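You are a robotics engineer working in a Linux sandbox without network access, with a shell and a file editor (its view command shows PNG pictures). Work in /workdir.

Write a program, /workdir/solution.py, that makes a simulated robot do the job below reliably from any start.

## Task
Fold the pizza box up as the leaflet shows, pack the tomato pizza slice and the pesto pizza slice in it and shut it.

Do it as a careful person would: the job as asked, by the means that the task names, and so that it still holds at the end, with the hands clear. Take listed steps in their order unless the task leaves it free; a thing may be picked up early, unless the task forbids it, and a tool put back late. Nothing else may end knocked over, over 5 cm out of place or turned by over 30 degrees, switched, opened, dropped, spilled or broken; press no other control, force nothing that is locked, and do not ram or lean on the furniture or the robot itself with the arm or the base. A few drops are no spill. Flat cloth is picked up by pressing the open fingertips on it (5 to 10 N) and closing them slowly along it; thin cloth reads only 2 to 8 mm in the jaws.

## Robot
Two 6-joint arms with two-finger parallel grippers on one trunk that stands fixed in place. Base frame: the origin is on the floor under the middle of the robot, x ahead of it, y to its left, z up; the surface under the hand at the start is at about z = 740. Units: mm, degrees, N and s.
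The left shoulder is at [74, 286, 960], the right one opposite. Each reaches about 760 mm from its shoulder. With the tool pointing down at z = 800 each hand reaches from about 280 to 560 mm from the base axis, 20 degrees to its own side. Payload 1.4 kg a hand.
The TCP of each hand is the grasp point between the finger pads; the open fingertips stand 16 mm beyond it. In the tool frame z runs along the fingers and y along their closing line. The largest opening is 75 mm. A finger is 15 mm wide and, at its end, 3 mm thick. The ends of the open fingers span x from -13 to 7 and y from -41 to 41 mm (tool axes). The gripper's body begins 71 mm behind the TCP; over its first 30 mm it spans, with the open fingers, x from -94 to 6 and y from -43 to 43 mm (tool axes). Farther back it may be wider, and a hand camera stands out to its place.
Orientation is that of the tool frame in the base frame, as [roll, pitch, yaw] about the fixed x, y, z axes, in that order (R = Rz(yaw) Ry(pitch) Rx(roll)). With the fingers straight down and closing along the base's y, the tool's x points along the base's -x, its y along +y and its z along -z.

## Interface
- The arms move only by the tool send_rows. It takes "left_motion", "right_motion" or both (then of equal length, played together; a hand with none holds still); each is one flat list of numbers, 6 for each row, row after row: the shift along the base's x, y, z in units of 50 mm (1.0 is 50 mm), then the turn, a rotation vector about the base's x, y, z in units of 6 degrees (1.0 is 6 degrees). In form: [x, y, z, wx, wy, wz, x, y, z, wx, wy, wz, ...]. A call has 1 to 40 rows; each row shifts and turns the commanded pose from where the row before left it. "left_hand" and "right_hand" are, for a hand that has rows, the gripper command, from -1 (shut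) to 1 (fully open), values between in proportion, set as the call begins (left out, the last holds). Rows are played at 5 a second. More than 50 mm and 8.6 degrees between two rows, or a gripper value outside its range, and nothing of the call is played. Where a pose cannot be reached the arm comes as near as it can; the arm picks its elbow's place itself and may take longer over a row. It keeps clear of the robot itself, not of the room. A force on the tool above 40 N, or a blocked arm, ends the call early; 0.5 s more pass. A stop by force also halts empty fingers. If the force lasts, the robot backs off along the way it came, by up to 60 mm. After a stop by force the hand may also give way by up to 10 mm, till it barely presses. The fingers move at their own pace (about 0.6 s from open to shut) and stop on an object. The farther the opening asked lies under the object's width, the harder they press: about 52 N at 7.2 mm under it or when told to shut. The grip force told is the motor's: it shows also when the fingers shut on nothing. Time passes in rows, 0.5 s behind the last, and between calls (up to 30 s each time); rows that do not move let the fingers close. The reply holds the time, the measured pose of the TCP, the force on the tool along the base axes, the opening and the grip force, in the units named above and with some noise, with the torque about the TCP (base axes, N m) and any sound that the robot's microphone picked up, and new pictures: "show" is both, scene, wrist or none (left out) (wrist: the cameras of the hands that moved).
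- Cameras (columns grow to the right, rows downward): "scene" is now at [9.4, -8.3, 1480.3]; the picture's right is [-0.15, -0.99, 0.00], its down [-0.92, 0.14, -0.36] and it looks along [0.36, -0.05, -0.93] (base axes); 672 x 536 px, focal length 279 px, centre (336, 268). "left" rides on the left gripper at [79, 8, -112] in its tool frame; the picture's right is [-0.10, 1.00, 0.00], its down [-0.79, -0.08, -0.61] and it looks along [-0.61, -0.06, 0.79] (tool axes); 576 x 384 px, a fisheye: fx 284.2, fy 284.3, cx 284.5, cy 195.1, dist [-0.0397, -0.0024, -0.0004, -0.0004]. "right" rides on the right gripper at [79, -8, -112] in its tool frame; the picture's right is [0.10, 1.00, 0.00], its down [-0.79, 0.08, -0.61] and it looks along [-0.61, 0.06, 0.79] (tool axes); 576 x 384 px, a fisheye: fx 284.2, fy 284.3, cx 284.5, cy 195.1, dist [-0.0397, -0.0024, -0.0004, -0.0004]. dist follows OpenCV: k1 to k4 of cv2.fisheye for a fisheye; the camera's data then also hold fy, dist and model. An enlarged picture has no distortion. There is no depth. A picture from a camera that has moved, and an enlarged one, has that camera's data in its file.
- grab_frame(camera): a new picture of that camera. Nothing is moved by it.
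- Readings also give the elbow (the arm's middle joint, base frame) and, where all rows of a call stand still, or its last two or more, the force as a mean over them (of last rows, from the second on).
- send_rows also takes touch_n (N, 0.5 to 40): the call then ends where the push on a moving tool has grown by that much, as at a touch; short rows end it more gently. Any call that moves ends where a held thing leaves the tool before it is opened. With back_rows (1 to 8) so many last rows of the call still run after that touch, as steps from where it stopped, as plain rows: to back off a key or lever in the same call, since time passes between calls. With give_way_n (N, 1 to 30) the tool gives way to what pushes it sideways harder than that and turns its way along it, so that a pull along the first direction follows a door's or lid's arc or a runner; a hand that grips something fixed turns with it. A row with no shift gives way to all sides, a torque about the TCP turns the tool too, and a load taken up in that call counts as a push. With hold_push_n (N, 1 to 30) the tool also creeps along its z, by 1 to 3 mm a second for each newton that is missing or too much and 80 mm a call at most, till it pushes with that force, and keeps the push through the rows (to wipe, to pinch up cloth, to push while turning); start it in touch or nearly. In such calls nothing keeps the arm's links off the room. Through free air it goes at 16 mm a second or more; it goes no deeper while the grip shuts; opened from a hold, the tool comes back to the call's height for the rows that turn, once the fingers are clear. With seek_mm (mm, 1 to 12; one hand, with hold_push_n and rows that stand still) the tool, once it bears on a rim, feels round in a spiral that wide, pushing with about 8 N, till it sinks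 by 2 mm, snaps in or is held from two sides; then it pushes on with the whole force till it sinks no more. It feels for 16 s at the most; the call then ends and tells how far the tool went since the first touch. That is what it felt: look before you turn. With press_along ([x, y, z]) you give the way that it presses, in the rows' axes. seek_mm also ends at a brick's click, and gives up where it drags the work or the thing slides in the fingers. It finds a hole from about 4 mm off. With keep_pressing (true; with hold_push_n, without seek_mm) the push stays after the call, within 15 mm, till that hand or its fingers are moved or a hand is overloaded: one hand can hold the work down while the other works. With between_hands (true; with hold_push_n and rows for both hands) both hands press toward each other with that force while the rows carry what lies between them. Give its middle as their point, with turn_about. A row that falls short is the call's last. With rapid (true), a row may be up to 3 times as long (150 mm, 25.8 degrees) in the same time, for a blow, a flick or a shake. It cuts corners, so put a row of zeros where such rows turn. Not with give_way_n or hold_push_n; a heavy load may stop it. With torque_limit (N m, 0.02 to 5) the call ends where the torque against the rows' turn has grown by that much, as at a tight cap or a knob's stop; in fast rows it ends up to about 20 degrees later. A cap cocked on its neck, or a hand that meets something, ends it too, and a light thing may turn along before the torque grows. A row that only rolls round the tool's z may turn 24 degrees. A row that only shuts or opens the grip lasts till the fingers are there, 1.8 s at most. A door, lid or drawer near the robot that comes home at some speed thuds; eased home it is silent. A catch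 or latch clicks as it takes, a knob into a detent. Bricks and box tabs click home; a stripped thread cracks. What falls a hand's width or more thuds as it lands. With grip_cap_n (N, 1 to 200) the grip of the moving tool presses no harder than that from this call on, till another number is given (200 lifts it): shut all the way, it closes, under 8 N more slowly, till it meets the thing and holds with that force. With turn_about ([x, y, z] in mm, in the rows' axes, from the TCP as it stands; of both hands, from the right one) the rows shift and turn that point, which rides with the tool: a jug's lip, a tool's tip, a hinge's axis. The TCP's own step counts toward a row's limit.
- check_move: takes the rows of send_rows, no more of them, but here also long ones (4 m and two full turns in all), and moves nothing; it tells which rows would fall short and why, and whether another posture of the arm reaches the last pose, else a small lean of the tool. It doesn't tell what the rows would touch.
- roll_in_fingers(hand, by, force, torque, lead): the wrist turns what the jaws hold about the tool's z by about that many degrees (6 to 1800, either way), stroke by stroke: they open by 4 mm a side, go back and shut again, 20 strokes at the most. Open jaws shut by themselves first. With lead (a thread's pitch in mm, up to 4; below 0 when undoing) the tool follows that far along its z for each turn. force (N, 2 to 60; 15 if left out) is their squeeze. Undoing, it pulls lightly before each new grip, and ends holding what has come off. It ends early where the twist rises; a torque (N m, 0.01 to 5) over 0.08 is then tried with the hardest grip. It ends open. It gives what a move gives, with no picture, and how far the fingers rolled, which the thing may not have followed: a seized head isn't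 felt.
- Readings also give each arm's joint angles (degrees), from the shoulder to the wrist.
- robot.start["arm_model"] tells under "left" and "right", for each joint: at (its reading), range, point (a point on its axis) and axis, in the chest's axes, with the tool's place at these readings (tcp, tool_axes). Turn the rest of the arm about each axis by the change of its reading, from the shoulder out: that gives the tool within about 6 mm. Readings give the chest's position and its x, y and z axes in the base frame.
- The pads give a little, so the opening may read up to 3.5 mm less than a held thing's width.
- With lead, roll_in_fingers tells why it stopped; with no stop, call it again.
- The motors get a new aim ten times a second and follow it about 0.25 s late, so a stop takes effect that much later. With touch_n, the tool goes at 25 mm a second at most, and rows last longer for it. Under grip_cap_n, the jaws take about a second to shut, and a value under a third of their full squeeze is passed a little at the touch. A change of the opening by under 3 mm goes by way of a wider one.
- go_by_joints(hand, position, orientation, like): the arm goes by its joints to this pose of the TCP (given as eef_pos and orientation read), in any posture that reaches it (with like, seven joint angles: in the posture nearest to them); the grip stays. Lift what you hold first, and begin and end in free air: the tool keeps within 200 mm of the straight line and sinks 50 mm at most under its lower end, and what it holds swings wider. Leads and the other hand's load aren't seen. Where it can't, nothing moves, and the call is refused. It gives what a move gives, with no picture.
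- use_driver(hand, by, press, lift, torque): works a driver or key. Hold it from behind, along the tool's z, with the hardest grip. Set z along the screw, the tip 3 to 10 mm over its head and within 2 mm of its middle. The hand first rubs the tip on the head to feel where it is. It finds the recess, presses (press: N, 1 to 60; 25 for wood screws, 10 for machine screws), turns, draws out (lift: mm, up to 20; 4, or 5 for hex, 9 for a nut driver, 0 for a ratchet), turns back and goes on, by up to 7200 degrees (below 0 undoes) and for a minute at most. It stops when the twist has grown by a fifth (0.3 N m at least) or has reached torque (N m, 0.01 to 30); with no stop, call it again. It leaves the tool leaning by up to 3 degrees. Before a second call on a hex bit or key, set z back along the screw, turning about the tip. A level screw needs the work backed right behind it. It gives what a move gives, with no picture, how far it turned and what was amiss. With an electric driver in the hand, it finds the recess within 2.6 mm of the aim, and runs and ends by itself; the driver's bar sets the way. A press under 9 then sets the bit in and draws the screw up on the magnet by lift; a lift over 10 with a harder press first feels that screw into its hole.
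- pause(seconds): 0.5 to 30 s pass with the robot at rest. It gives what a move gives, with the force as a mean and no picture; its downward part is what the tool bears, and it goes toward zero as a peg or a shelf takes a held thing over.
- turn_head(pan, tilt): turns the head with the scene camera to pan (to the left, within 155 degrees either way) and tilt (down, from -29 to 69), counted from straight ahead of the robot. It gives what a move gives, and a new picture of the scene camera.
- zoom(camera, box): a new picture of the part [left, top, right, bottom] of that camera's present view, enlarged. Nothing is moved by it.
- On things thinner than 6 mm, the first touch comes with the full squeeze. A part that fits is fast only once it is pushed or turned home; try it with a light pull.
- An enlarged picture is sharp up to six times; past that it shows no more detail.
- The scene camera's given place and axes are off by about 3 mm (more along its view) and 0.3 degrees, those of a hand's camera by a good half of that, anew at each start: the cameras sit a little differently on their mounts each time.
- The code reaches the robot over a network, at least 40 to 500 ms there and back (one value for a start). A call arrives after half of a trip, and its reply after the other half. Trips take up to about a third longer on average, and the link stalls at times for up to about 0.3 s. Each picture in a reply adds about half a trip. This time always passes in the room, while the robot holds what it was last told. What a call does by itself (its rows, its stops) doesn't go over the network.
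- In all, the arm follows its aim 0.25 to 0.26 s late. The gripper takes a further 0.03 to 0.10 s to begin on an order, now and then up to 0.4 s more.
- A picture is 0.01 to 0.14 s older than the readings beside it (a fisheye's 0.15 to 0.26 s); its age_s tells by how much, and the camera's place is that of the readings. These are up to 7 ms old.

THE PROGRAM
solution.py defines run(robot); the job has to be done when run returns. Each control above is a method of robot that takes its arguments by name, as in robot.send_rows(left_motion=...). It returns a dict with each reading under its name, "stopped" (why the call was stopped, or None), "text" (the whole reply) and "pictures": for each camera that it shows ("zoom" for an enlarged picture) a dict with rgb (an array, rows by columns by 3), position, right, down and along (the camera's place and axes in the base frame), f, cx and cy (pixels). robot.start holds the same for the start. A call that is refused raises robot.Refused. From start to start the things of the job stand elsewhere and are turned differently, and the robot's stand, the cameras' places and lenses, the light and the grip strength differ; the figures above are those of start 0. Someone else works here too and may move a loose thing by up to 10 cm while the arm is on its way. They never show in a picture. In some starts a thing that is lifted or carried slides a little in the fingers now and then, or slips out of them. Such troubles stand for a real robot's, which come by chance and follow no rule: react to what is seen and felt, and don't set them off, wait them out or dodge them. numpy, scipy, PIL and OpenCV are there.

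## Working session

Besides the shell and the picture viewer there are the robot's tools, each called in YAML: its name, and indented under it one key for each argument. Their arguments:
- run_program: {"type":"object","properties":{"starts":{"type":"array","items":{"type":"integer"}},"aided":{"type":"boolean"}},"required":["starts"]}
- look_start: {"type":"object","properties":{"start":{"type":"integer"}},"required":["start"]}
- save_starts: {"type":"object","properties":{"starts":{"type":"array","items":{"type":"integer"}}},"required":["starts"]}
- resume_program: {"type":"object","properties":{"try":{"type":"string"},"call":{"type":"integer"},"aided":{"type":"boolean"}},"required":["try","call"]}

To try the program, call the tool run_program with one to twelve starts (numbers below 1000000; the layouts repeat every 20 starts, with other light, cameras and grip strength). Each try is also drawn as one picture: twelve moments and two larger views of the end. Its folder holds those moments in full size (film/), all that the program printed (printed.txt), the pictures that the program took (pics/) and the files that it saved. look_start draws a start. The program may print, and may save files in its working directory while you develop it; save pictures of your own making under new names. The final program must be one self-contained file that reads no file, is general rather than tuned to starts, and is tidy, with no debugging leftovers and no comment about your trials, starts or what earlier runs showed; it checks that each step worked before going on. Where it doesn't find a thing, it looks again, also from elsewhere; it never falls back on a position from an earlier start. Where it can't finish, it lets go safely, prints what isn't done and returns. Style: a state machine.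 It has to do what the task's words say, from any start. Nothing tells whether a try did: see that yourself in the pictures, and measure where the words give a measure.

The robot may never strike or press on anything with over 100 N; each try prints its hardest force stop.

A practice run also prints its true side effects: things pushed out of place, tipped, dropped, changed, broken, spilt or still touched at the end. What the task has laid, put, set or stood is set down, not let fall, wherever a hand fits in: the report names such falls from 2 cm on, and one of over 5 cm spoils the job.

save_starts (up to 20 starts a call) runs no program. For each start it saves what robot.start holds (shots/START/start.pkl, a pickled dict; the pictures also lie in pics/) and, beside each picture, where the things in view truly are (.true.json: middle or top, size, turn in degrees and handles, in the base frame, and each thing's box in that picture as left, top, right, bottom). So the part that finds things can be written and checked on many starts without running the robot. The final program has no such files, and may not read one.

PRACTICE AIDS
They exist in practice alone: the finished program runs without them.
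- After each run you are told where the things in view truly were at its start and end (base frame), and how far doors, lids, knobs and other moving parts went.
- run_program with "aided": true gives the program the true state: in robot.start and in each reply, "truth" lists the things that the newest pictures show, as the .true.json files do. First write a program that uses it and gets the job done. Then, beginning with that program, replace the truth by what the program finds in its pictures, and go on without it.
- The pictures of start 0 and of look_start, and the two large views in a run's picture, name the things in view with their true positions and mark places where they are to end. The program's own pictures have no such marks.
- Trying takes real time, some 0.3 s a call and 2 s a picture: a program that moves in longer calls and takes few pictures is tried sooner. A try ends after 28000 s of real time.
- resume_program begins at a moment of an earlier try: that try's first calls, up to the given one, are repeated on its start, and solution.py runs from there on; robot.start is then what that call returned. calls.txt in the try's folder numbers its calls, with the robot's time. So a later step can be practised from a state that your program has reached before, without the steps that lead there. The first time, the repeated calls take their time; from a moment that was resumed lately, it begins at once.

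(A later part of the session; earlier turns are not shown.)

```bash
cd /workdir; cat src/d_sight.py src/e_motion.py src/f_folds.py
```

```text
# --------------------------------------------------------------------------- seeing


class Picture:
    """A picture with its lens and the place that the readings give for its camera."""

    def __init__(self, data):
        self.data = data
        self.frame = Frame(np.array([data['right'], data['down'], data['along']]).T,
                           np.array(data['position']))
        self.rgb = cv2.GaussianBlur(data['rgb'].astype(np.float32), (0, 0), 0.8)
        self.size = vec(*self.rgb.shape[1::-1])
        self.focal = vec(data['f'], data.get('fy', data['f']))
        self.centre = vec(data['cx'], data['cy'])
        self.fisheye = data.get('model') == 'fisheye'

    def stretch(self, angle):
        return 1 + sum(k * angle ** (2 * i + 2) for i, k in enumerate(self.data['dist']))

    def project(self, points):
        """Pixels of points given in the camera's frame."""
        if not self.fisheye:
            return points[..., :2] / np.maximum(points[..., 2:], 1) * self.focal + self.centre
        radius = np.linalg.norm(points[..., :2], axis=-1, keepdims=True) + 1e-9
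        angle = np.arctan2(radius, points[..., 2:])
        return points[..., :2] / radius * angle * self.stretch(angle) * self.focal + self.centre

    def rays(self, pixels):
        flat_ = (pixels - self.centre) / self.focal
        if not self.fisheye:
            return unit(np.concatenate([flat_, np.ones_like(flat_[..., :1])], -1))
        radius = np.linalg.norm(flat_, axis=-1, keepdims=True) + 1e-9
        angle = radius
        for _ in range(4):
            angle = radius / self.stretch(angle)
        return np.concatenate([flat_ / radius * np.sin(angle), np.cos(angle)], -1)

    def shows(self, pixels, border=3):
        return ((pixels > border) & (pixels < self.size - 1 - border)).all(-1)

    def sample(self, pixels):
        """Colours at pixels; black outside the picture."""
        grid = pixels.reshape(len(pixels), -1, 2).astype(np.float32)
        colours = cv2.remap(self.rgb, grid, None, cv2.INTER_LINEAR, borderValue=0)
        return colours.reshape(pixels.shape[:-1] + (3,))


def image_normals(view, points, along, outward):
    """Pixels of edge points, and the unit normals of the edges there, pointing outward."""
    pixels = view(points)
    normals = unit((view(points + 0.3 * along) - pixels)[:, ::-1] * (1, -1))
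    side = np.sign(((view(points + 0.3 * outward) - pixels) * normals).sum(1))
    return pixels, normals * side[:, None]


def find_lens_shift(picture, tool, width):
    """How far a hand's camera sits from its given place, from the outline of the fingers."""
    rows = []
    for side in (-1, 1):
        for f in np.linspace(0.05, 1, 10):
            rows.append([(6, side * (width / 2 + 3 + 4.1 * f), -1 - 23 * f), (0, side * 0.18, -1), side * Y])
            rows.append([(-6 - 16 * f, side * (width / 2 + 0.2 - 0.45 * f), -1 - 23 * f), (-0.7, 0, -1), -side * Y])
        rows += [[(6, side * (width / 2 + y), -0.2), Y, Z] for y in (1.2, 1.5, 1.8)]
    points, along, outward = np.array(rows, float).transpose(1, 0, 2)
    to_camera = picture.frame.inverse() * tool
    shift = np.zeros(3)
    for reach in (12, 6, 3, 2):
        def view(p):
            return picture.project(to_camera(p - shift))
        pixels, normals = image_normals(view, points, along, outward)
        steps = np.arange(-reach - 1, reach + 1.1, 0.25)
        light = picture.sample(pixels[:, None] + normals[:, None] * steps[:, None]).mean(2)
        rise = (light[:, 8:] - light[:, :-8]) * (light[:, :-8] < 90)
        peak = rise.max(1)
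        near = np.abs(np.arange(rise.shape[1]) - rise.argmax(1)[:, None]) < 8
        mass = np.maximum(rise - 0.6 * peak[:, None], 0) * near
        offset = mass @ steps[4:-4] / (mass.sum(1) + 1e-9)
        slope = np.stack([((view(points - 0.1 * v) - pixels) * normals).sum(1) * 10 for v in np.eye(3)], 1)
        change = np.zeros(3)
        for i in range(5):
            weight = (peak > 10) / (1 + ((offset - slope @ change) / max(0.4, reach / 3 / (1 + i))) ** 2)
            change = np.linalg.solve(slope.T @ (slope * weight[:, None]) + 0.02 * np.eye(3),
                                     slope.T @ (weight * offset) - 0.02 * shift)
        shift = shift + change
    return shift


def redness(colours):
    return np.log((colours[..., 0] + 8) / (colours[..., 1] + 8))


class Palette:
    """Tells card from table in one camera's pictures, by the ratio of red to green."""

    def __init__(self):
        self.card, self.table = 0.19, -0.11

    def learn(self, colours):
        """Takes the two hues from colours of which most are card or table."""
        hues = redness(colours[colours.max(-1) > 70])
        card, table = self.card, self.table
        for _ in range(4):
            parts = [hues[np.abs(hues - hue) < (card - table) / 2] for hue in (card, table)]
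            if min(map(len, parts)) < 40:
                return
            card, table = map(np.median, parts)
        if card - table > 0.2:
            self.card, self.table = float(card), float(table)

    def level(self, colours):
        """1 for the card's hue, -1 for the table's."""
        return (2 * redness(colours) - self.card - self.table) / (self.card - self.table)

    def classes(self, colours):
        """1 for card, -1 for table, 0 for anything else."""
        level, lit = self.level(colours), colours.max(-1) > 50
        return lit * (((level > 0.35) & (level < 3)).astype(int) - ((level < -0.5) & (level > -2.2)))


class Fit(namedtuple('Fit', 'x P index agree judged')):
    def good(self, share=0.6):
        return self.agree.sum() >= max(30, share * self.judged.sum())


FAR, NEAR = (36, 22, 12, 6, 3, 3), (14, 8, 4, 3)
PLACE, ANGLES = slice(0, 4), slice(4, 18)
OFFSETS = {'left': slice(18, 24), 'right': slice(24, 30), 'scene': slice(30, 36)}


class Belief:
    """Kalman estimate of the box's place, its crease angles and each camera's errors."""

    def __init__(self, arms):
        self.arms = arms
        self.x = np.zeros(36)
        self.x[3] = 740
        joints = [0.5, 0.8, 1.2, 1.3, 1.2, 1.5]
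        self.P = np.diag(np.r_[300, 300, 90, 1, [0.3] * 14, joints, joints, 3, 3, 3, [0.3] * 3] ** 2)
        self.palettes = {name: Palette() for name in OFFSETS}

    @property
    def box(self):
        return flat(*self.x[PLACE])

    def angle(self, name):
        return self.x[4 + CREASES.index(name)]

    def doubt(self, name):
        k = 4 + CREASES.index(name)
        return math.sqrt(self.P[k, k])

    def expect(self, name, angle, doubt):
        """Forget what was known of a crease and start from a guess."""
        k = 4 + CREASES.index(name)
        self.P[k], self.P[:, k] = 0, 0
        self.x[k], self.P[k, k] = angle, doubt ** 2

    def loosen(self, part, doubts):
        self.P[part, part] += np.diag(np.square(doubts))

    def panel(self, name):
        return self.box * panel_frames(self.x[ANGLES])[NAMES.index(name)]

    def tool(self, hand):
        arm = self.arms[hand]
        return arm.chain.forward(arm.links(self.x[OFFSETS[hand]]))[0]

    def camera(self, name, picture, x):
        """The camera's true frame, and its twist (turn, shift at the origin) per unit of error."""
        errors = x[OFFSETS[name]]
        if name == 'scene':
            frame = Frame(turn_matrix(errors[3:]) @ picture.frame.R, picture.frame.t + errors[:3])
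            turns = np.r_[np.zeros((3, 3)), np.radians(np.eye(3))]
            return frame, turns, np.r_[np.eye(3), np.cross(frame.t, turns[3:])]
        arm = self.arms[name]
        tool, axes, points = arm.chain.forward(arm.links(errors))
        mount = arm.reading.inverse() * picture.frame
        turns = np.radians(axes)
        return tool * Frame(mount.R, mount.t + arm.lens_shift), turns, np.cross(points, turns)

    def outline(self, name, picture, x):
        """The model's edge points that the camera sees, in the box frame, and what lies behind."""
        frames = panel_frames(x[ANGLES])
        to_camera = self.camera(name, picture, x)[0].inverse() * flat(*x[PLACE])
        eye = to_camera.inverse().t
        R, t = (np.array(part)[PATTERN.owner] for part in zip(*frames))
        local = np.einsum('nji,nj->ni', R, eye - t) - PATTERN.points
        facing = (local * PATTERN.outward).sum(1) > 0
        own = PATTERN.points + Z * (HALF * np.sign(local[:, 2]) * np.where(facing, -1, 1))[:, None]
        points = np.einsum('nij,nj->ni', R, own) + t
        seen = to_camera(points)
        k = np.flatnonzero(picture.shows(picture.project(seen)) & (seen[:, 2] > 20))
        points, rays = points[k], points[k] - eye
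        along, outward = (np.einsum('nij,nj->ni', R[k], v[k]) for v in (PATTERN.along, PATTERN.outward))
        aside = unit(np.cross(rays, along))
        aside *= np.sign((aside * outward).sum(1))[:, None]
        distance = np.linalg.norm(rays, axis=1)
        beside = [rays + d * aside for d in (-0.7, 1, 1 + 5 * distance[:, None] / picture.focal[0])]
        reach, _ = PATTERN.cast(frames, eye, np.concatenate(beside), np.tile(PATTERN.owner[k], 3))
        gap = (reach.reshape(3, -1) - 1) * distance
        keep = (gap[0] > -2) & (gap[1:].min(0) > 8)
        on_table = np.isinf(gap[1:]).all(0)
        keep &= on_table | np.isfinite(gap[1:]).all(0)
        return k[keep], own[k][keep], along[keep], aside[keep], facing[k][keep], on_table[keep]

    def linearise(self, name, picture, x, index, own, normals):
        """Where edge points fall along their image normals, and its slope to the state."""
        frames, box = panel_frames(x[ANGLES]), flat(*x[PLACE])
        camera, turns, shifts = self.camera(name, picture, x)
        owner = PATTERN.owner[index]
        R, t = (np.array(part)[owner] for part in zip(*frames))
        points = box(np.einsum('nij,nj->ni', R, own) + t)
        to_camera = camera.inverse()

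        def across(p):
            return (picture.project(to_camera(p)) * normals).sum(1)

        value = across(points)
        pull = np.stack([across(points + 0.1 * v) - value for v in np.eye(3)], 1) * 10
        moment = np.cross(points, pull)
        slope = np.zeros((len(points), len(x)))
        slope[:, [0, 1, 3]] = pull
        slope[:, 2] = np.radians(np.cross(points - box.t, pull)[:, 2])
        hinges = [(box * f, PANELS[c]) for f, c in zip(frames[1:], CREASES)]
        axes = np.radians([f.R @ p.axis for f, p in hinges])
        pivots = np.array([f(p.hinge) for f, p in hinges])
        slope[:, ANGLES] = (moment @ axes.T + pull @ np.cross(pivots, axes).T) * PATTERN.carries[owner]
        slope[:, OFFSETS[name]] = -(moment @ turns.T + pull @ shifts.T)
        return value, slope, points

    def find_edges(self, name, picture, pixels, normals, reach):
        """Where card gives way to table along each normal: offset, found, and judgeable."""
        palette = self.palettes[name]
        steps = np.arange(-reach - 3, reach + 3.1, 0.5)
        colours = picture.sample(pixels[:, None] + normals[:, None] * steps[:, None])
        palette.learn(colours[:, [0, -1]])
        kind = palette.classes(colours)
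        tint = colours[..., 0] - colours[..., 1] * math.exp((palette.card + palette.table) / 2)
        drop = tint[:, 4:-8] - tint[:, 8:-4]
        score = drop * ((kind[:, :-12] == 1) & (kind[:, 12:] == -1))
        best = np.clip((score / (1 + (steps[6:-6] / reach) ** 2)).argmax(1), 1, score.shape[1] - 2)
        before, peak, after = (drop[np.arange(len(best)), best + d] for d in (-1, 0, 1))
        fine = np.clip(0.5 * (before - after) / np.minimum(before - 2 * peak + after, -1e-6), -1, 1)
        found = score[np.arange(len(best)), best] > 4
        return steps[6:-6][best] + 0.5 * fine, found, (kind[:, 0] != 0) & (kind[:, -1] != 0)

    def fit(self, name, picture, start=None, reaches=FAR):
        """Best state for a picture: the state, its covariance, and which edge points agree."""
        x = (self.x if start is None else start).copy()
        prior = np.linalg.inv(self.P)
        for reach in reaches:
            index, own, along, aside, facing, on_table = self.outline(name, picture, x)
            index, own, along, aside, facing = (v[on_table] for v in (index, own, along, aside, facing))
            if len(index) < 10:
                return Fit(self.x, self.P, index, np.zeros(len(index), bool), np.zeros(len(index), bool))
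            box, to_camera = flat(*x[PLACE]), self.camera(name, picture, x)[0].inverse()
            points = self.linearise(name, picture, x, index, own, np.zeros(2))[2]
            pixels, normals = image_normals(lambda p: picture.project(to_camera(p)), points,
                                            along @ box.R.T, aside @ box.R.T)
            offset, found, judged = self.find_edges(name, picture, pixels, normals, reach)
            goal = (pixels * normals).sum(1) + offset
            for i in range(3):
                value, slope, _ = self.linearise(name, picture, x, index, own, normals)
                miss, spread = goal - value, max(0.7, reach / 4 / (1 + i / 2))
                weight = found * np.where(facing, 0.1, 0.3) / (spread * (1 + (miss / spread) ** 2)) ** 2
                information = slope.T @ (slope * weight[:, None]) + prior
                x = x + np.linalg.solve(information, slope.T @ (weight * miss) - prior @ (x - self.x))
        agree = found & (np.abs(miss) < 1.5)
        return Fit(x, np.linalg.inv(information), index, agree, judged | agree)

    def search(self, name, picture, radius, turns):
        """The state with the box moved to where its silhouette best matches the picture."""
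        cell, x = 2.5, self.x.copy()
        camera, box = self.camera(name, picture, x)[0], self.box

        def grid(half):
            steps = np.arange(-round(half / cell), round(half / cell) + 1) * cell
            return np.stack([*np.meshgrid(steps, steps + 70), np.full((len(steps),) * 2, HALF)], -1)

        seen = camera.inverse()(box(grid(300 + radius)))
        kind = self.palettes[name].classes(picture.sample(picture.project(seen))) * (seen[..., 2] > 20)
        kind, points, eye = kind.astype(np.float32), grid(300), box.inverse()(camera.t)
        which = PATTERN.cast(panel_frames(x[ANGLES]), eye, points.reshape(-1, 3) - eye)[1]
        shape = (which >= 0).reshape(points.shape[:2]).astype(np.float32)
        band = np.ones((11, 11), np.uint8)
        template = 2 * shape - 0.8 * cv2.erode(shape, band) - cv2.dilate(shape, band)
        middle, best = (len(shape) - 1) / 2, (-np.inf,)
        for yaw in turns:
            spin = cv2.getRotationMatrix2D((middle, middle), -float(yaw), 1)
            turned = cv2.warpAffine(template, spin, template.shape)
            score = (3 * cv2.matchTemplate(kind, turned, cv2.TM_CCORR)
                     - cv2.matchTemplate(np.abs(kind), np.abs(turned), cv2.TM_CCORR))
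            _, peak, _, where = cv2.minMaxLoc(score)
            best = max(best, (peak, yaw, where))
        moved = box * flat(*(np.array(best[2]) - (len(score) - 1) / 2) * cell, 0) * swing(70 * Y, Z, best[1])
        x[:3] = *moved.t[:2], x[2] + best[1]
        return x

    def mismatch(self, name, picture, x):
        """How many sampled pixels show card where the state has table, or the reverse."""
        pixels = np.stack(np.meshgrid(*(np.arange(2, size - 2, 4.0) for size in picture.size)), -1).reshape(-1, 2)
        kind = self.palettes[name].classes(picture.sample(pixels[None])[0])
        camera = flat(*x[PLACE]).inverse() * self.camera(name, picture, x)[0]
        which = PATTERN.cast(panel_frames(x[ANGLES]), camera.t, picture.rays(pixels[kind != 0]) @ camera.R.T)[1]
        return int(((which >= 0) != (kind[kind != 0] > 0)).sum())

    def settle(self, name, picture, fit):
        """Tries other angles for each crease that is in doubt."""
        for k, crease in enumerate(CREASES, ANGLES.start):
            if self.doubt(crease) > 15:
                starts = [np.where(np.arange(len(fit.x)) == k, angle, fit.x) for angle in range(0, 121, 10)]
                start = min(starts, key=lambda x: self.mismatch(name, picture, x))
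                fit = min(fit, self.fit(name, picture, start, NEAR), key=lambda f: self.mismatch(name, picture, f.x))
        return fit

    def update(self, name, picture):
        """Takes in a picture. Returns the fit, or None if the box is not recognised in it."""
        bent = np.abs(self.x[ANGLES]) > 3
        self.loosen(ANGLES, bent * 1.5)
        known = self.P.copy()
        fit = self.settle(name, picture, self.fit(name, picture))
        if not fit.good(0.8):
            self.loosen(ANGLES, bent * 10)
            self.loosen(OFFSETS[name], [0.5] * 6)
            self.loosen(PLACE, [3, 3, 1, 0])
            fit = max(fit, self.fit(name, picture), key=lambda f: f.agree.sum() - 8 * (f is not fit))
        if not fit.good():
            start = self.search(name, picture, 130, range(-36, 37, 3))
            fit = self.fit(name, picture, start, NEAR)
            if not fit.good() or (fit.x - self.x) @ np.linalg.solve(self.P, fit.x - self.x) > 30:
                self.loosen(PLACE, [60, 60, 20, 0])
                fit = self.fit(name, picture, start, NEAR)
            fit = self.settle(name, picture, fit)
        self.P = known
        if not fit.good():
            return None
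        self.x, self.P = fit.x, fit.P
        return fit
# --------------------------------------------------------------------------- moving


class Trouble(Exception):
    """A step did not go as planned."""


def between(a, b, share):
    return Frame(turn_matrix(turn_vector(b.R @ a.R.T) * share) @ a.R, a.t + (b.t - a.t) * share)


class Body:
    """Moves the hands through poses in the base frame and keeps the belief up to date."""

    def __init__(self, robot):
        self.robot = robot
        self.arms = {hand: Arm(hand, robot.start) for hand in HANDS}
        self.belief = Belief(self.arms)
        self.lead = {hand: np.zeros(6) for hand in HANDS}
        self.aimed = {hand: self.arms[hand].q for hand in HANDS}
        for hand, arm in self.arms.items():
            arm.lens_shift = find_lens_shift(Picture(robot.start['pictures'][hand]), arm.reading, arm.width)

    def take(self, reply):
        for hand, arm in self.arms.items():
            before = arm.q
            arm.read(reply)
            moved = np.abs(arm.q - before)
            drift = min(0.07, 0.02 * moved.max()) + 0.003 * moved
            self.belief.loosen(OFFSETS[hand], drift * vec(1, 1, 1, 2, 2, 2))
        self.reply = reply
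        return reply

    def command_for(self, hand, pose):
        """The command that brings the true tool to a pose, through slack, drag and softness."""
        chain = self.arms[hand].chain
        q, margin = chain.inverse(pose)
        if margin < 0:
            raise Trouble('a pose of the %s hand is out of reach' % hand)
        q = q - self.belief.x[OFFSETS[hand]] - chain.sag(q)
        if pose.push is None:
            self.lead[hand] = np.clip(self.lead[hand] + 4 * (q - self.aimed[hand]), -PLAY - DRAG, PLAY + DRAG)
            extra = self.lead[hand]
        else:
            self.lead[hand] = self.lead[hand] * 0
            extra = np.degrees(chain.torques(q, pose.push, pose.at) / STIFFNESS)
        self.aimed[hand] = q
        return chain.forward(q + extra)[0]

    def pushing(self, hand):
        """The force that the fingertips exert, from how far the joints trail their command."""
        arm = self.arms[hand]
        tool, axes, points = arm.chain.forward(arm.q)
        weight = 1 / (DRAG * STIFFNESS)
        levers = np.cross(axes, tool.t - points) / 1000
        torques = np.radians(arm.chain.inverse(arm.command)[0] - arm.q) * STIFFNESS
        return np.linalg.lstsq(levers * weight[:, None], torques * weight, rcond=None)[0]

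    def rows(self, hand, commands, step, angle):
        rows, last = [], self.arms[hand].command
        for goal in commands:
            count = max(1, math.ceil(np.linalg.norm(goal(-TIP) - last(-TIP)) / step),
                        math.ceil(np.linalg.norm(turn_vector(goal.R @ last.R.T)) / angle))
            rows += [between(last, goal, (i + 1) / count) for i in range(count)]
            last = goal
        return rows or [last]

    def send(self, plans, count, options):
        for hand, plan in plans.items():
            arm, rows = self.arms[hand], []
            for i in range(count):
                goal = plan[min(i, len(plan) - 1)]
                rows += [*(goal(-TIP) - arm.command(-TIP)) / 50, *turn_vector(goal.R @ arm.command.R.T) / 6]
                arm.command = goal
                if i < len(plan) - 1:
                    arm.follow(arm.chain.inverse(goal)[0])
            options[hand + '_motion'] = [float(v) for v in rows]
        return self.take(self.robot.send_rows(**options))

    def move(self, step=20, angle=6, still=0, widths=None, cap=None, show=None, **ways):
        """Plays each hand's list of poses; widths are set as the move begins."""
        plans = {hand: [self.command_for(hand, pose) for pose in poses] for hand, poses in ways.items()}
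        options = {hand + '_hand': max(-1.0, min(1.0, float(2 * width / OPEN - 1)))
                   for hand, width in (widths or {}).items()}
        if cap:
            options['grip_cap_n'] = cap
        while True:
            plans = {hand: self.rows(hand, plan, step + 0.01, angle + 0.01) for hand, plan in plans.items()}
            count = max(map(len, plans.values())) + still
            reply = self.send(plans, min(count, 40), dict(options, show=show) if show and count <= 40 else options)
            played, options = min(count, 40), {}
            if reply['stopped']:
                for hand, arm in self.arms.items():
                    plans.setdefault(hand, [arm.command])
                    arm.command = arm.reading
                if 'left the tool' not in reply['stopped']:
                    raise Trouble('the arm stopped: %s' % reply['stopped'])
                played = int(re.search(r'\d+', reply['stopped']).group()) - 1
            elif 'out of reach' in reply['text']:
                raise Trouble('the arm fell short of a pose')
            elif played == count:
                return reply
            plans = {hand: plan[played:] or plan[-1:] for hand, plan in plans.items()}

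    def route(self, hand, goal, floor):
        """Poses from here to a goal, by the joints, with the fingertips lifted over a floor."""
        chain, here = self.arms[hand].chain, self.belief.tool(hand)

        def lifted(pose):
            return chain.nearest(Pose(pose.R, pose.t + Z * max(0, floor - pose.t[2])))

        ends = [lifted(here), lifted(goal)]
        first, last = (chain.inverse(p)[0] for p in ends)
        count = math.ceil(np.abs(last - first).max() / 8)
        way = [chain.forward(first + (last - first) * (i + 1) / count)[0] for i in range(count - 1)]
        return [ends[0]] + [lifted(pose) for pose in way] + [ends[1], goal]

    def look(self, hand, reply=None):
        reply = reply or self.move(show='wrist', **{hand: []})
        self.picture = Picture(reply['pictures'][hand])
        fit = self.belief.update(hand, self.picture)
        if fit is None:
            raise Trouble('the %s camera does not show the box as expected' % hand)
        return fit

# --------------------------------------------------------------------------- folding a flat panel up

LENGTH = {'side': 36.5, 'wing': 29.0, 'flap': 28.6, 'inner': 33.5}


class Grasp(namedtuple('Grasp', 'flip pitch')):
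    """Hand poses with the jaws across a crease.

    In a crease's frame the origin is on the hinge, +x points to the panel that is folded and
    +z up. A positive roll leans the hand the way the panel folds.
    """

    def axes(self, roll):
        down = np.array([self.flip * Y, self.flip * X, -Z]).T
        return turn(-Y, roll) @ turn(X, self.pitch) @ down

    def heel(self):
        """How far the pitch puts a fingertip's corner below its middle."""
        return 6 * abs(sin(self.pitch))

    def astride(self, inner, width, roll, height=0.0, press=None, share=1.0):
        """The inner fingertip at x = inner and some height over the card, or pressing on it."""
        R = self.axes(roll)
        tip = vec(inner, 0, HALF + height + self.heel() + 3 * sin(max(roll, 0)))
        at = -self.flip * Y * width / 2
        return Pose(R, tip - R @ at, None if press is None else -Z * press, at * share)

    def under(self, outer, width, roll, push=None):
        """The outer fingertip at the point outer = (x, z)."""
        R = self.axes(roll)
        return Pose(R, vec(outer[0], 0, outer[1]) - R @ Y * self.flip * width / 2, push)


def raised(pose, height):
    return Pose(pose.R, pose.t + Z * height)


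def drawn_back(pose, distance):
    return Pose(pose.R, pose.t - pose.R @ Z * distance)
```

```bash
cd /workdir; cat dev/dbg.py dev/x1.py
```

```text
import pickle, base64, io, time
T0=time.time(); CALLS=open('calltimes.txt','w')
np.set_printoptions(precision=1,suppress=True,linewidth=200)
_log=open('log.txt','w')
def log(*a):
    _log.write(' '.join(str(x) for x in a)+'\n'); _log.flush()
TN={'right side':'side+','left side':'side-','right front ear':'front ear+','left front ear':'front ear-','right back ear':'back ear+','left back ear':'back ear-','front wall':'front','wall top':'top','inner wall':'inner','back wall':'back','lid':'lid','right lid wing':'wing+','left lid wing':'wing-','lid flap':'flap'}
SH=lambda n:n.replace('front ear','fe').replace('back ear','be')
def truth(r): return {t['name'].replace('pizza box ','').replace('pizza box','box'):t for t in r.get('truth',[])}
def tangles(r): return {TN[n]:t['now'] for n,t in truth(r).items() if n in TN}
def tstr(r,only=None):
    b=truth(r).get('box')
    return ('T(%d,%d,%d,%d,%d) '%(*b['centre'][:2],b['centre'][2]-741,b['yaw'],b['tilt']) if b else 'T ')+' '.join('%s=%d'%(SH(n),round(a)) for n,a in sorted(tangles(r).items()) if abs(a)>1.5 and (not only or any(o in n for o in only)))
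def bstr(B,only=None): return 'B(%.0f,%.0f,%.1f) '%tuple(B.x[:3])+' '.join('%s=%d'%(SH(n),round(B.angle(n))) for n in sorted(CREASES) if abs(B.angle(n))>1.5 and (not only or any(o in n for o in only)))
class Spy:
    """counts calls, logs notes"""
    def __init__(s,robot,n=0): s.r=robot; s.start=robot.start; s.Refused=robot.Refused; s.n=n
    def __getattr__(s,name):
        def call(**k):
            t=time.time(); r=getattr(s.r,name)(**k); s.n+=1; CALLS.write('%d %s at %.1f took %.1f sim %.1f pics %d\n'%(s.n,name,t-T0,time.time()-t,r.get('time_s',0),len(r.get('pictures') or {}))); CALLS.flush()
            if name!='check_move':
              for l in r['text'].split('\n'):
                if not l.startswith(('time_s','left_','right_','chest','head pan','left joints allow','right joints allow','stops so far')) and name!='zoom': log('  NOTE',s.n,l[:200])
            return r
        return call
def overlay(B,name,pic,fit=None):
    im=cv2.resize(pic.data['rgb'],None,fx=2,fy=2,interpolation=cv2.INTER_CUBIC); x=B.x if fit is None else fit.x
    idx,own,al,asd,fac,ont=B.outline(name,pic,x)
    if len(idx):
      pts=B.linearise(name,pic,x,idx,own,np.zeros(2))[2]; u=pic.project(B.camera(name,pic,x)[0].inverse()(pts))
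      good=set(fit.index[fit.agree]) if fit else set()
      for i,p,o in zip(idx,u,ont): cv2.circle(im,(int(p[0]*2+1),int(p[1]*2+1)),2,(0,0,255) if i in good else (255,0,0) if o else (255,0,255),-1)
    return im
def save(job,tag):
    r=job.robot; job.robot=None; rep=job.__dict__.pop('reply',None); job.__dict__.pop('picture',None)
    pickle.dump((r.n,freeze(job)),open('cp_%s.pkl'%tag,'wb')); job.robot=r; job.reply=rep; log('== checkpoint',tag,'call',r.n)
def freeze(o):
    if isinstance(o,(Frame,Pose)): return ('@',type(o).__name__,[freeze(v) for v in o])
    if isinstance(o,np.ndarray): return ('#',o.tolist())
    if isinstance(o,np.generic): return o.item()
    if isinstance(o,dict): return {k:freeze(v) for k,v in o.items()}
    if isinstance(o,list): return [freeze(v) for v in o]
    if isinstance(o,tuple) and hasattr(o,'_fields'): return ('@',type(o).__name__,[freeze(v) for v in o])
    if hasattr(o,'__dict__') and type(o).__name__ in globals(): return ('$',type(o).__name__,freeze(o.__dict__))
    return o
def thaw(o):
    if isinstance(o,tuple) and o and isinstance(o[0],str):
        if o[0]=='@': return globals()[o[1]](*[thaw(v) for v in o[2]])
        if o[0]=='#': return np.array(o[1])
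        if o[0]=='$':
            c=globals()[o[1]]; r=c.__new__(c); r.__dict__.update(thaw(o[2])); return r
    if isinstance(o,dict): return {k:thaw(v) for k,v in o.items()}
    if isinstance(o,list): return [thaw(v) for v in o]
    return o
def restore(robot):
    n,st=pickle.loads(base64.b64decode(CHECKPOINT)); job=thaw(st); job.robot=Spy(robot,n); job.belief.arms=job.arms; job.reply=robot.start
    return job
class Job(Body):
    def crease(s,name,along=0):
        p=PANELS[name]; n=np.cross(Z,p.axis)
        return s.belief.panel(p.parent)*Frame(np.array([n,-p.axis,Z]).T,p.hinge-p.axis*along)
    def see(s,h,tag='',reply=None):
        f=s.look(h,reply); log(tag,'see',s.robot.n,h[0],'%d/%d'%(f.agree.sum(),f.judged.sum()),bstr(s.belief),'|',tstr(s.reply))
    def cheat(s):
        for n,a in tangles(s.reply).items(): s.belief.expect(n,a,2)
    def do(s,h,C,tag,*way,width=None,pic=True,**k):
        r=s.move(**{h:[placed(C,p) for p in way]},widths=None if width is None else {h:width},show='wrist' if pic and tag else None,**k)
        if tag:
            t=C.inverse()*s.belief.tool(h); a=s.arms[h]; y=t.R@Y*np.sign(t.R[0,1])
            log('  ',tag,s.robot.n,'in',t.t-y*a.width/2,'w',a.width,'g',a.squeeze,'roll %.0f'%bearing(y[0],y[2]),'F',C.R.T@s.pushing(h),'|%.0f|'%np.linalg.norm(a.force),tstr(r,s.only))
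    def here(s,h,C): return Pose(*(C.inverse()*s.belief.tool(h)))
    def choose(s,h,C,poses,pitches=(0,)):
        best=max(((min(s.arms[h].chain.inverse(placed(C,p))[1] for p in poses(g)),g) for g in [Grasp(f,p) for f in(1,-1) for p in pitches]),key=lambda v:min(v[0],10)-abs(v[1].pitch)*.2+v[0]*.01)
        log('  choose',best); return best[1]
    def visit(s,h,C,pose,width,floor=800):
        s.move(**{h:s.route(h,placed(C,pose),floor)},widths={h:width},step=40,angle=8)
    def release(s,h,C,name,guess,view,doubt=8):
        p=s.here(h,C); s.do(h,C,'',raised(p,4),drawn_back(raised(p,4),30),view,step=12)
        s.belief.loosen(PLACE,[10,10,3,0]); s.belief.expect(name,guess,doubt); s.see(h,'after')
    def strokes(s,h,name,along=0,inner=-3):
        s.only=[name] if name!='inner' else ['inner','top']; L=LENGTH[name.strip('+-')]; C=s.crease(name,along); d=70-L
        g=s.choose(h,C,lambda g:[g.astride(-d,75,-3,55),g.astride(-d,75,14),g.astride(-3,36,32)],(0,-10,10,-20,20))
        s.visit(h,C,g.astride(-d,75,-3,55),75,790); s.see(h); C=s.crease(name,along)
        s.do(h,C,'',g.astride(-d,75,-3,8)); s.see(h); C=s.crease(name,along)
        s.do(h,C,'',g.astride(-d,75,-3,-2)); s.do(h,C,'',g.astride(-d,75,-3,0,14,.7))
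        s.do(h,C,'shut',g.astride(-d,68,-3,0,14,.8),width=0,cap=8,still=3)
        w=s.arms[h].width; s.do(h,C,'',g.astride(-d,w,-2,0,22))
        s.do(h,C,'roll',g.astride(-d,w,14,0,22,1.2),width=w-10,cap=18)
        s.do(h,C,'',g.astride(-d,75,14,0,5),width=75,still=1)
        s.release(h,C,name,7,g.astride(-20,75,0,45),3); C=s.crease(name,along); w=L+8.5-inner; L=L-inner-3; i=inner+3; C=C*flat(i,0,0)
        s.do(h,C,'',g.astride(-3,w,-2,8),width=w); s.see(h); C=s.crease(name,along)*flat(i,0,0)
        s.do(h,C,'',g.astride(-3,w,-2,-2)); s.do(h,C,'',g.astride(-3,w,-2,0,16,.8))
        s.do(h,C,'shut',g.astride(-3,L+1.5,-2,0,18,.9),width=L-9,cap=14,still=3)
        s.do(h,C,'roll',g.astride(-1,L,8,0,20),g.astride(-1,L,20,0,18),g.astride(-1,L,32,0,14),cap=18,angle=4)
        s.do(h,C,'',g.astride(-1,L+14,32,0,3),width=L+14,cap=200)
        s.release(h,C,name,16,g.astride(-20,w,0,45),5)
    def pinch(s,h,name,along=0,lean=22,end=36):
        s.only=[name]; L=LENGTH[name.strip('+-')]; C=s.crease(name,along); th=s.belief.angle(name)
        def plan(g,th):
            edge=vec(L*cos(th)+1.5*sin(th),L*sin(th)-1.5*cos(th)); depth=min((edge[1]+1.5-3*sin(lean)-g.heel()-1)/cos(lean),22)
            O=edge-depth*vec(sin(lean),cos(lean)); m=90-lean-th; wf=depth*np.tan(np.radians(m))+3/cos(m); return O,wf
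        def poses(g):
            O,wf=plan(g,th); p=g.under(O,wf,-lean); return [g.under(O+(8,25),wf+10,-lean),p,placed(swing(0*X,-Y,lean+end),p)]
        g=s.choose(h,C,poses,(0,-10,10,-20,20)); O,wf=plan(g,th); w=wf+10
        s.visit(h,C,g.under(O+(10,14),w,-lean),w,770); s.see(h); C=s.crease(name,along); O,wf=plan(g,s.belief.angle(name)); log('  plan',O,wf)
        s.do(h,C,'under',g.under(O+(7,1),w,-lean),g.under(O+(-1,0),w,-lean),step=8)
        s.do(h,C,'pinch',g.under(O,wf,-lean,-4*Z),width=0,cap=200,still=3)
        p=s.here(h,C); arc=lambda a,F:Pose(*placed(swing(0*X,-Y,a),p)[:2],-Z*F)
        s.do(h,C,'turn',*[arc(a,5) for a in np.linspace(0,lean+end,8)[1:]],angle=5)
        for i in range(getattr(s,'hold',0)): s.take(s.robot.pause(seconds=30))
        s.do(h,C,'back',*[arc(a,5) for a in np.linspace(lean+end,lean+end-35,5)[1:]],angle=5)
        s.do(h,C,'',s.here(h,C),width=30)
        s.release(h,C,name,63,g.astride(-45,30,0,65))
    def lever(s,h,name,goal,along=0,hold=0):
        s.only=[name]; L=LENGTH[name.strip('+-')]; C=s.crease(name,along); r=L*.65; inner=-L-6
        def at(g,th,press=None,height=0):
            o=vec(r*cos(th)+1.5*sin(th)-inner,r*sin(th)-1.5*cos(th)-3); w=np.linalg.norm(o); return g.astride(inner,w,bearing(*o),height,press,.8),w
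        g=s.choose(h,C,lambda g:[g.astride(inner,75,20,40)]+[at(g,t)[0] for t in(90,120,goal)],(0,-10,10,-20,20))
        s.visit(h,C,g.astride(inner,75,20,22),75,795); s.see(h); C=s.crease(name,along)
        s.do(h,C,'',g.astride(inner,75,20,-2)); s.do(h,C,'',g.astride(inner,75,20,0,12))
        ths=np.linspace(20,goal,200); ws=np.array([at(g,t)[1] for t in ths]); n=int((72-ws[-1])/3.4)
        for i,w in enumerate(np.linspace(72,ws[-1],n+1)):
            th=np.interp(-w,-ws,ths); roll=max(20,bearing(*(at(g,th)[0].R@Y*g.flip)[[0,2]])) if th<120 else bearing(*(at(g,th)[0].R@Y*g.flip)[[0,2]])
            s.do(h,C,'lever %d %.0f'%(th,w) if (n-i)%3==0 else '',g.astride(inner,w,roll,0,20,.8),width=w,cap=200)
        if hold: s.take(s.robot.pause(seconds=hold))
        p=s.here(h,C); s.do(h,C,'',Pose(p.R,p.t+Z*6+X*4),Pose(p.R,p.t+Z*20+X*16),width=w+16,step=6); s.do(h,C,'',s.here(h,C),width=60)
        s.release(h,C,name,goal-60,g.astride(-60,60,0,75),20)
    def drag(s,h,x,y,yaw,spot=(0,30),press=4):
        s.only=None; C=s.belief.box*flat(*spot,0,HALF); D=flat(x,y,yaw,s.belief.x[3])*flat(*spot,0,HALF); C=C*flat(0,0,90); D=D*flat(0,0,90)
        g=s.choose(h,C,lambda g:[g.astride(-37.5,75,0,50),placed(C.inverse()*D,g.astride(-37.5,75,0))])
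        s.visit(h,C,g.astride(-37.5,75,0,50),75); s.see(h); C=s.belief.box*flat(*spot,90,HALF)
        s.do(h,C,'',g.astride(-37.5,75,0,-1)); p=g.astride(-37.5,75,0,0,press,0); s.do(h,C,'',p)
        F=unit(D.t-C.t)*press*.45-Z*press; s.do(h,HOME,'',*[placed(between(C,D,f),p)._replace(push=F) for f in np.linspace(0,1,6)[1:]],step=8,angle=2); goal=placed(D,p); add=0*X
        for i in range(3):
            e=(goal.t-s.belief.tool(h).t)*(1,1,0); log('  drag err',e)
            if np.linalg.norm(e)<4: break
            add=add+e; s.do(h,HOME,'',Pose(goal.R,goal.t+add,F),step=8)
        s.do(h,C,'',s.here(h,C)._replace(push=-Z*press))
        s.belief.x[:3]=x,y,yaw; s.belief.loosen(PLACE,[10,10,3,0]); p=s.here(h,D); s.do(h,D,'',raised(p,4),raised(p,55)); s.see(h,'dragged')
    def park(s,h):
        sg=1 if h=='left' else -1
        s.move(**{h:s.route(h,Pose(turn(Z,sg*20)@np.diag([-1.,1,-1]),vec(270,sg*420,930)),860)},step=45,angle=8,widths={h:75})
    def ear(s,name,hands=HANDS,goal=150,hold=15,press=5):
        sx=1 if name[-1]=='+' else -1; ey=1 if name.startswith('back') else -1; s.only=[name,'side'+name[-1]]
        frame=lambda:s.belief.box*flat(81.5*sx,83.2*ey,90*ey)
        def at(flip,a,z=24,out=0,push=None): return placed(flat(0,0,a*sx*ey),Pose(np.array([flip*X,-flip*Y,-Z]).T,vec(31,-out*sx*ey,z),push))
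        e0=s.belief.angle(name)
        def margin(h,f):
            qs=[s.arms[h].chain.inverse(placed(frame(),p)) for p in[at(f,e0,60)]+[at(f,a) for a in np.linspace(e0,goal,7)]]
            return min(m for q,m in qs) if np.abs(np.diff([q[5] for q,m in qs])).max()<90 else -99
        opts=sorted(((margin(h,f),h,f) for h in hands for f in(1,-1)),reverse=True); log(name,[(round(m),h,f) for m,h,f in opts]); m,h,f=opts[0]
        if getattr(s,'busy','left')!=h: s.park(getattr(s,'busy','left'))
        s.busy=h; C=frame(); out=17*cos(s.belief.angle('side'+name[-1]))
        s.visit(h,C,at(f,e0,55,out),36,810); s.see(h); C=frame(); e0=s.belief.angle(name)
        s.do(h,C,'',at(f,e0,24,out),step=12); s.do(h,C,'pinch',at(f,e0,24,0),width=0,cap=200,still=2)
        for a0,a1 in((e0,goal/2),(goal/2,goal)): s.do(h,C,'turn',*[at(f,a,push=-Z*press) for a in np.linspace(a0,a1,9)[1:]],angle=8.5)
        if hold: s.take(s.robot.pause(seconds=hold))
        s.do(h,C,'back',*[at(f,a,push=-Z*2) for a in np.linspace(goal,goal-50,6)[1:]],angle=8.5)
        s.do(h,C,'',s.here(h,C),width=24); s.do(h,C,'clear',raised(s.here(h,C),50)); s.cheat(); s.belief.loosen(PLACE,[10,10,3,0]); s.see(h,'after')
    def use(s,h):
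        if getattr(s,'busy','left')!=h: s.park(getattr(s,'busy','left'))
        s.busy=h
    def holdbox(s,y=15,lean=20,press=20):
        h='left'; C=s.belief.box*flat(0,y,-90,HALF); g=s.choose(h,C,lambda g:[g.astride(0,0,lean,70),g.astride(0,0,lean)],(0,-10,10))
        s.visit(h,C,g.astride(0,0,lean,70),0,820); s.see(h); C=s.belief.box*flat(0,y,-90,HALF)
        s.do(h,C,'',g.astride(0,0,lean,-1)); s.do(h,C,'hold',g.astride(0,0,lean,0,press))
    def follow(s,h,C,tag,poses,limit=14,gain=1,**k):
        for p in poses:
            F=C.R.T@s.pushing(h)*gain; F[1]=0; F*=min(1,limit/np.linalg.norm(F)); s.do(h,C,'%s %s'%(tag,p.t[[0,2]].round()),p._replace(push=F),step=6,angle=4,**k)
def begin(robot):
    if CHECKPOINT: return restore(robot)
    j=Job(Spy(robot)); B=j.belief; r=j.robot.grab_frame(camera='scene'); T=truth(r)['box']; B.x[:3]=T['centre'][:2]+[T['yaw']]; B.P[:3,:3]=np.diag([2,2,.5]); return j
def run(robot):
    j=begin(robot)
    try: main(j); save(j,'end')
    except Trouble as e:
        log('TROUBLE',e,j.robot.n); pic=j.__dict__.get('picture'); save(j,'fail')
        if pic is not None: pickle.dump(pic.data,open('failpic.pkl','wb'))
```

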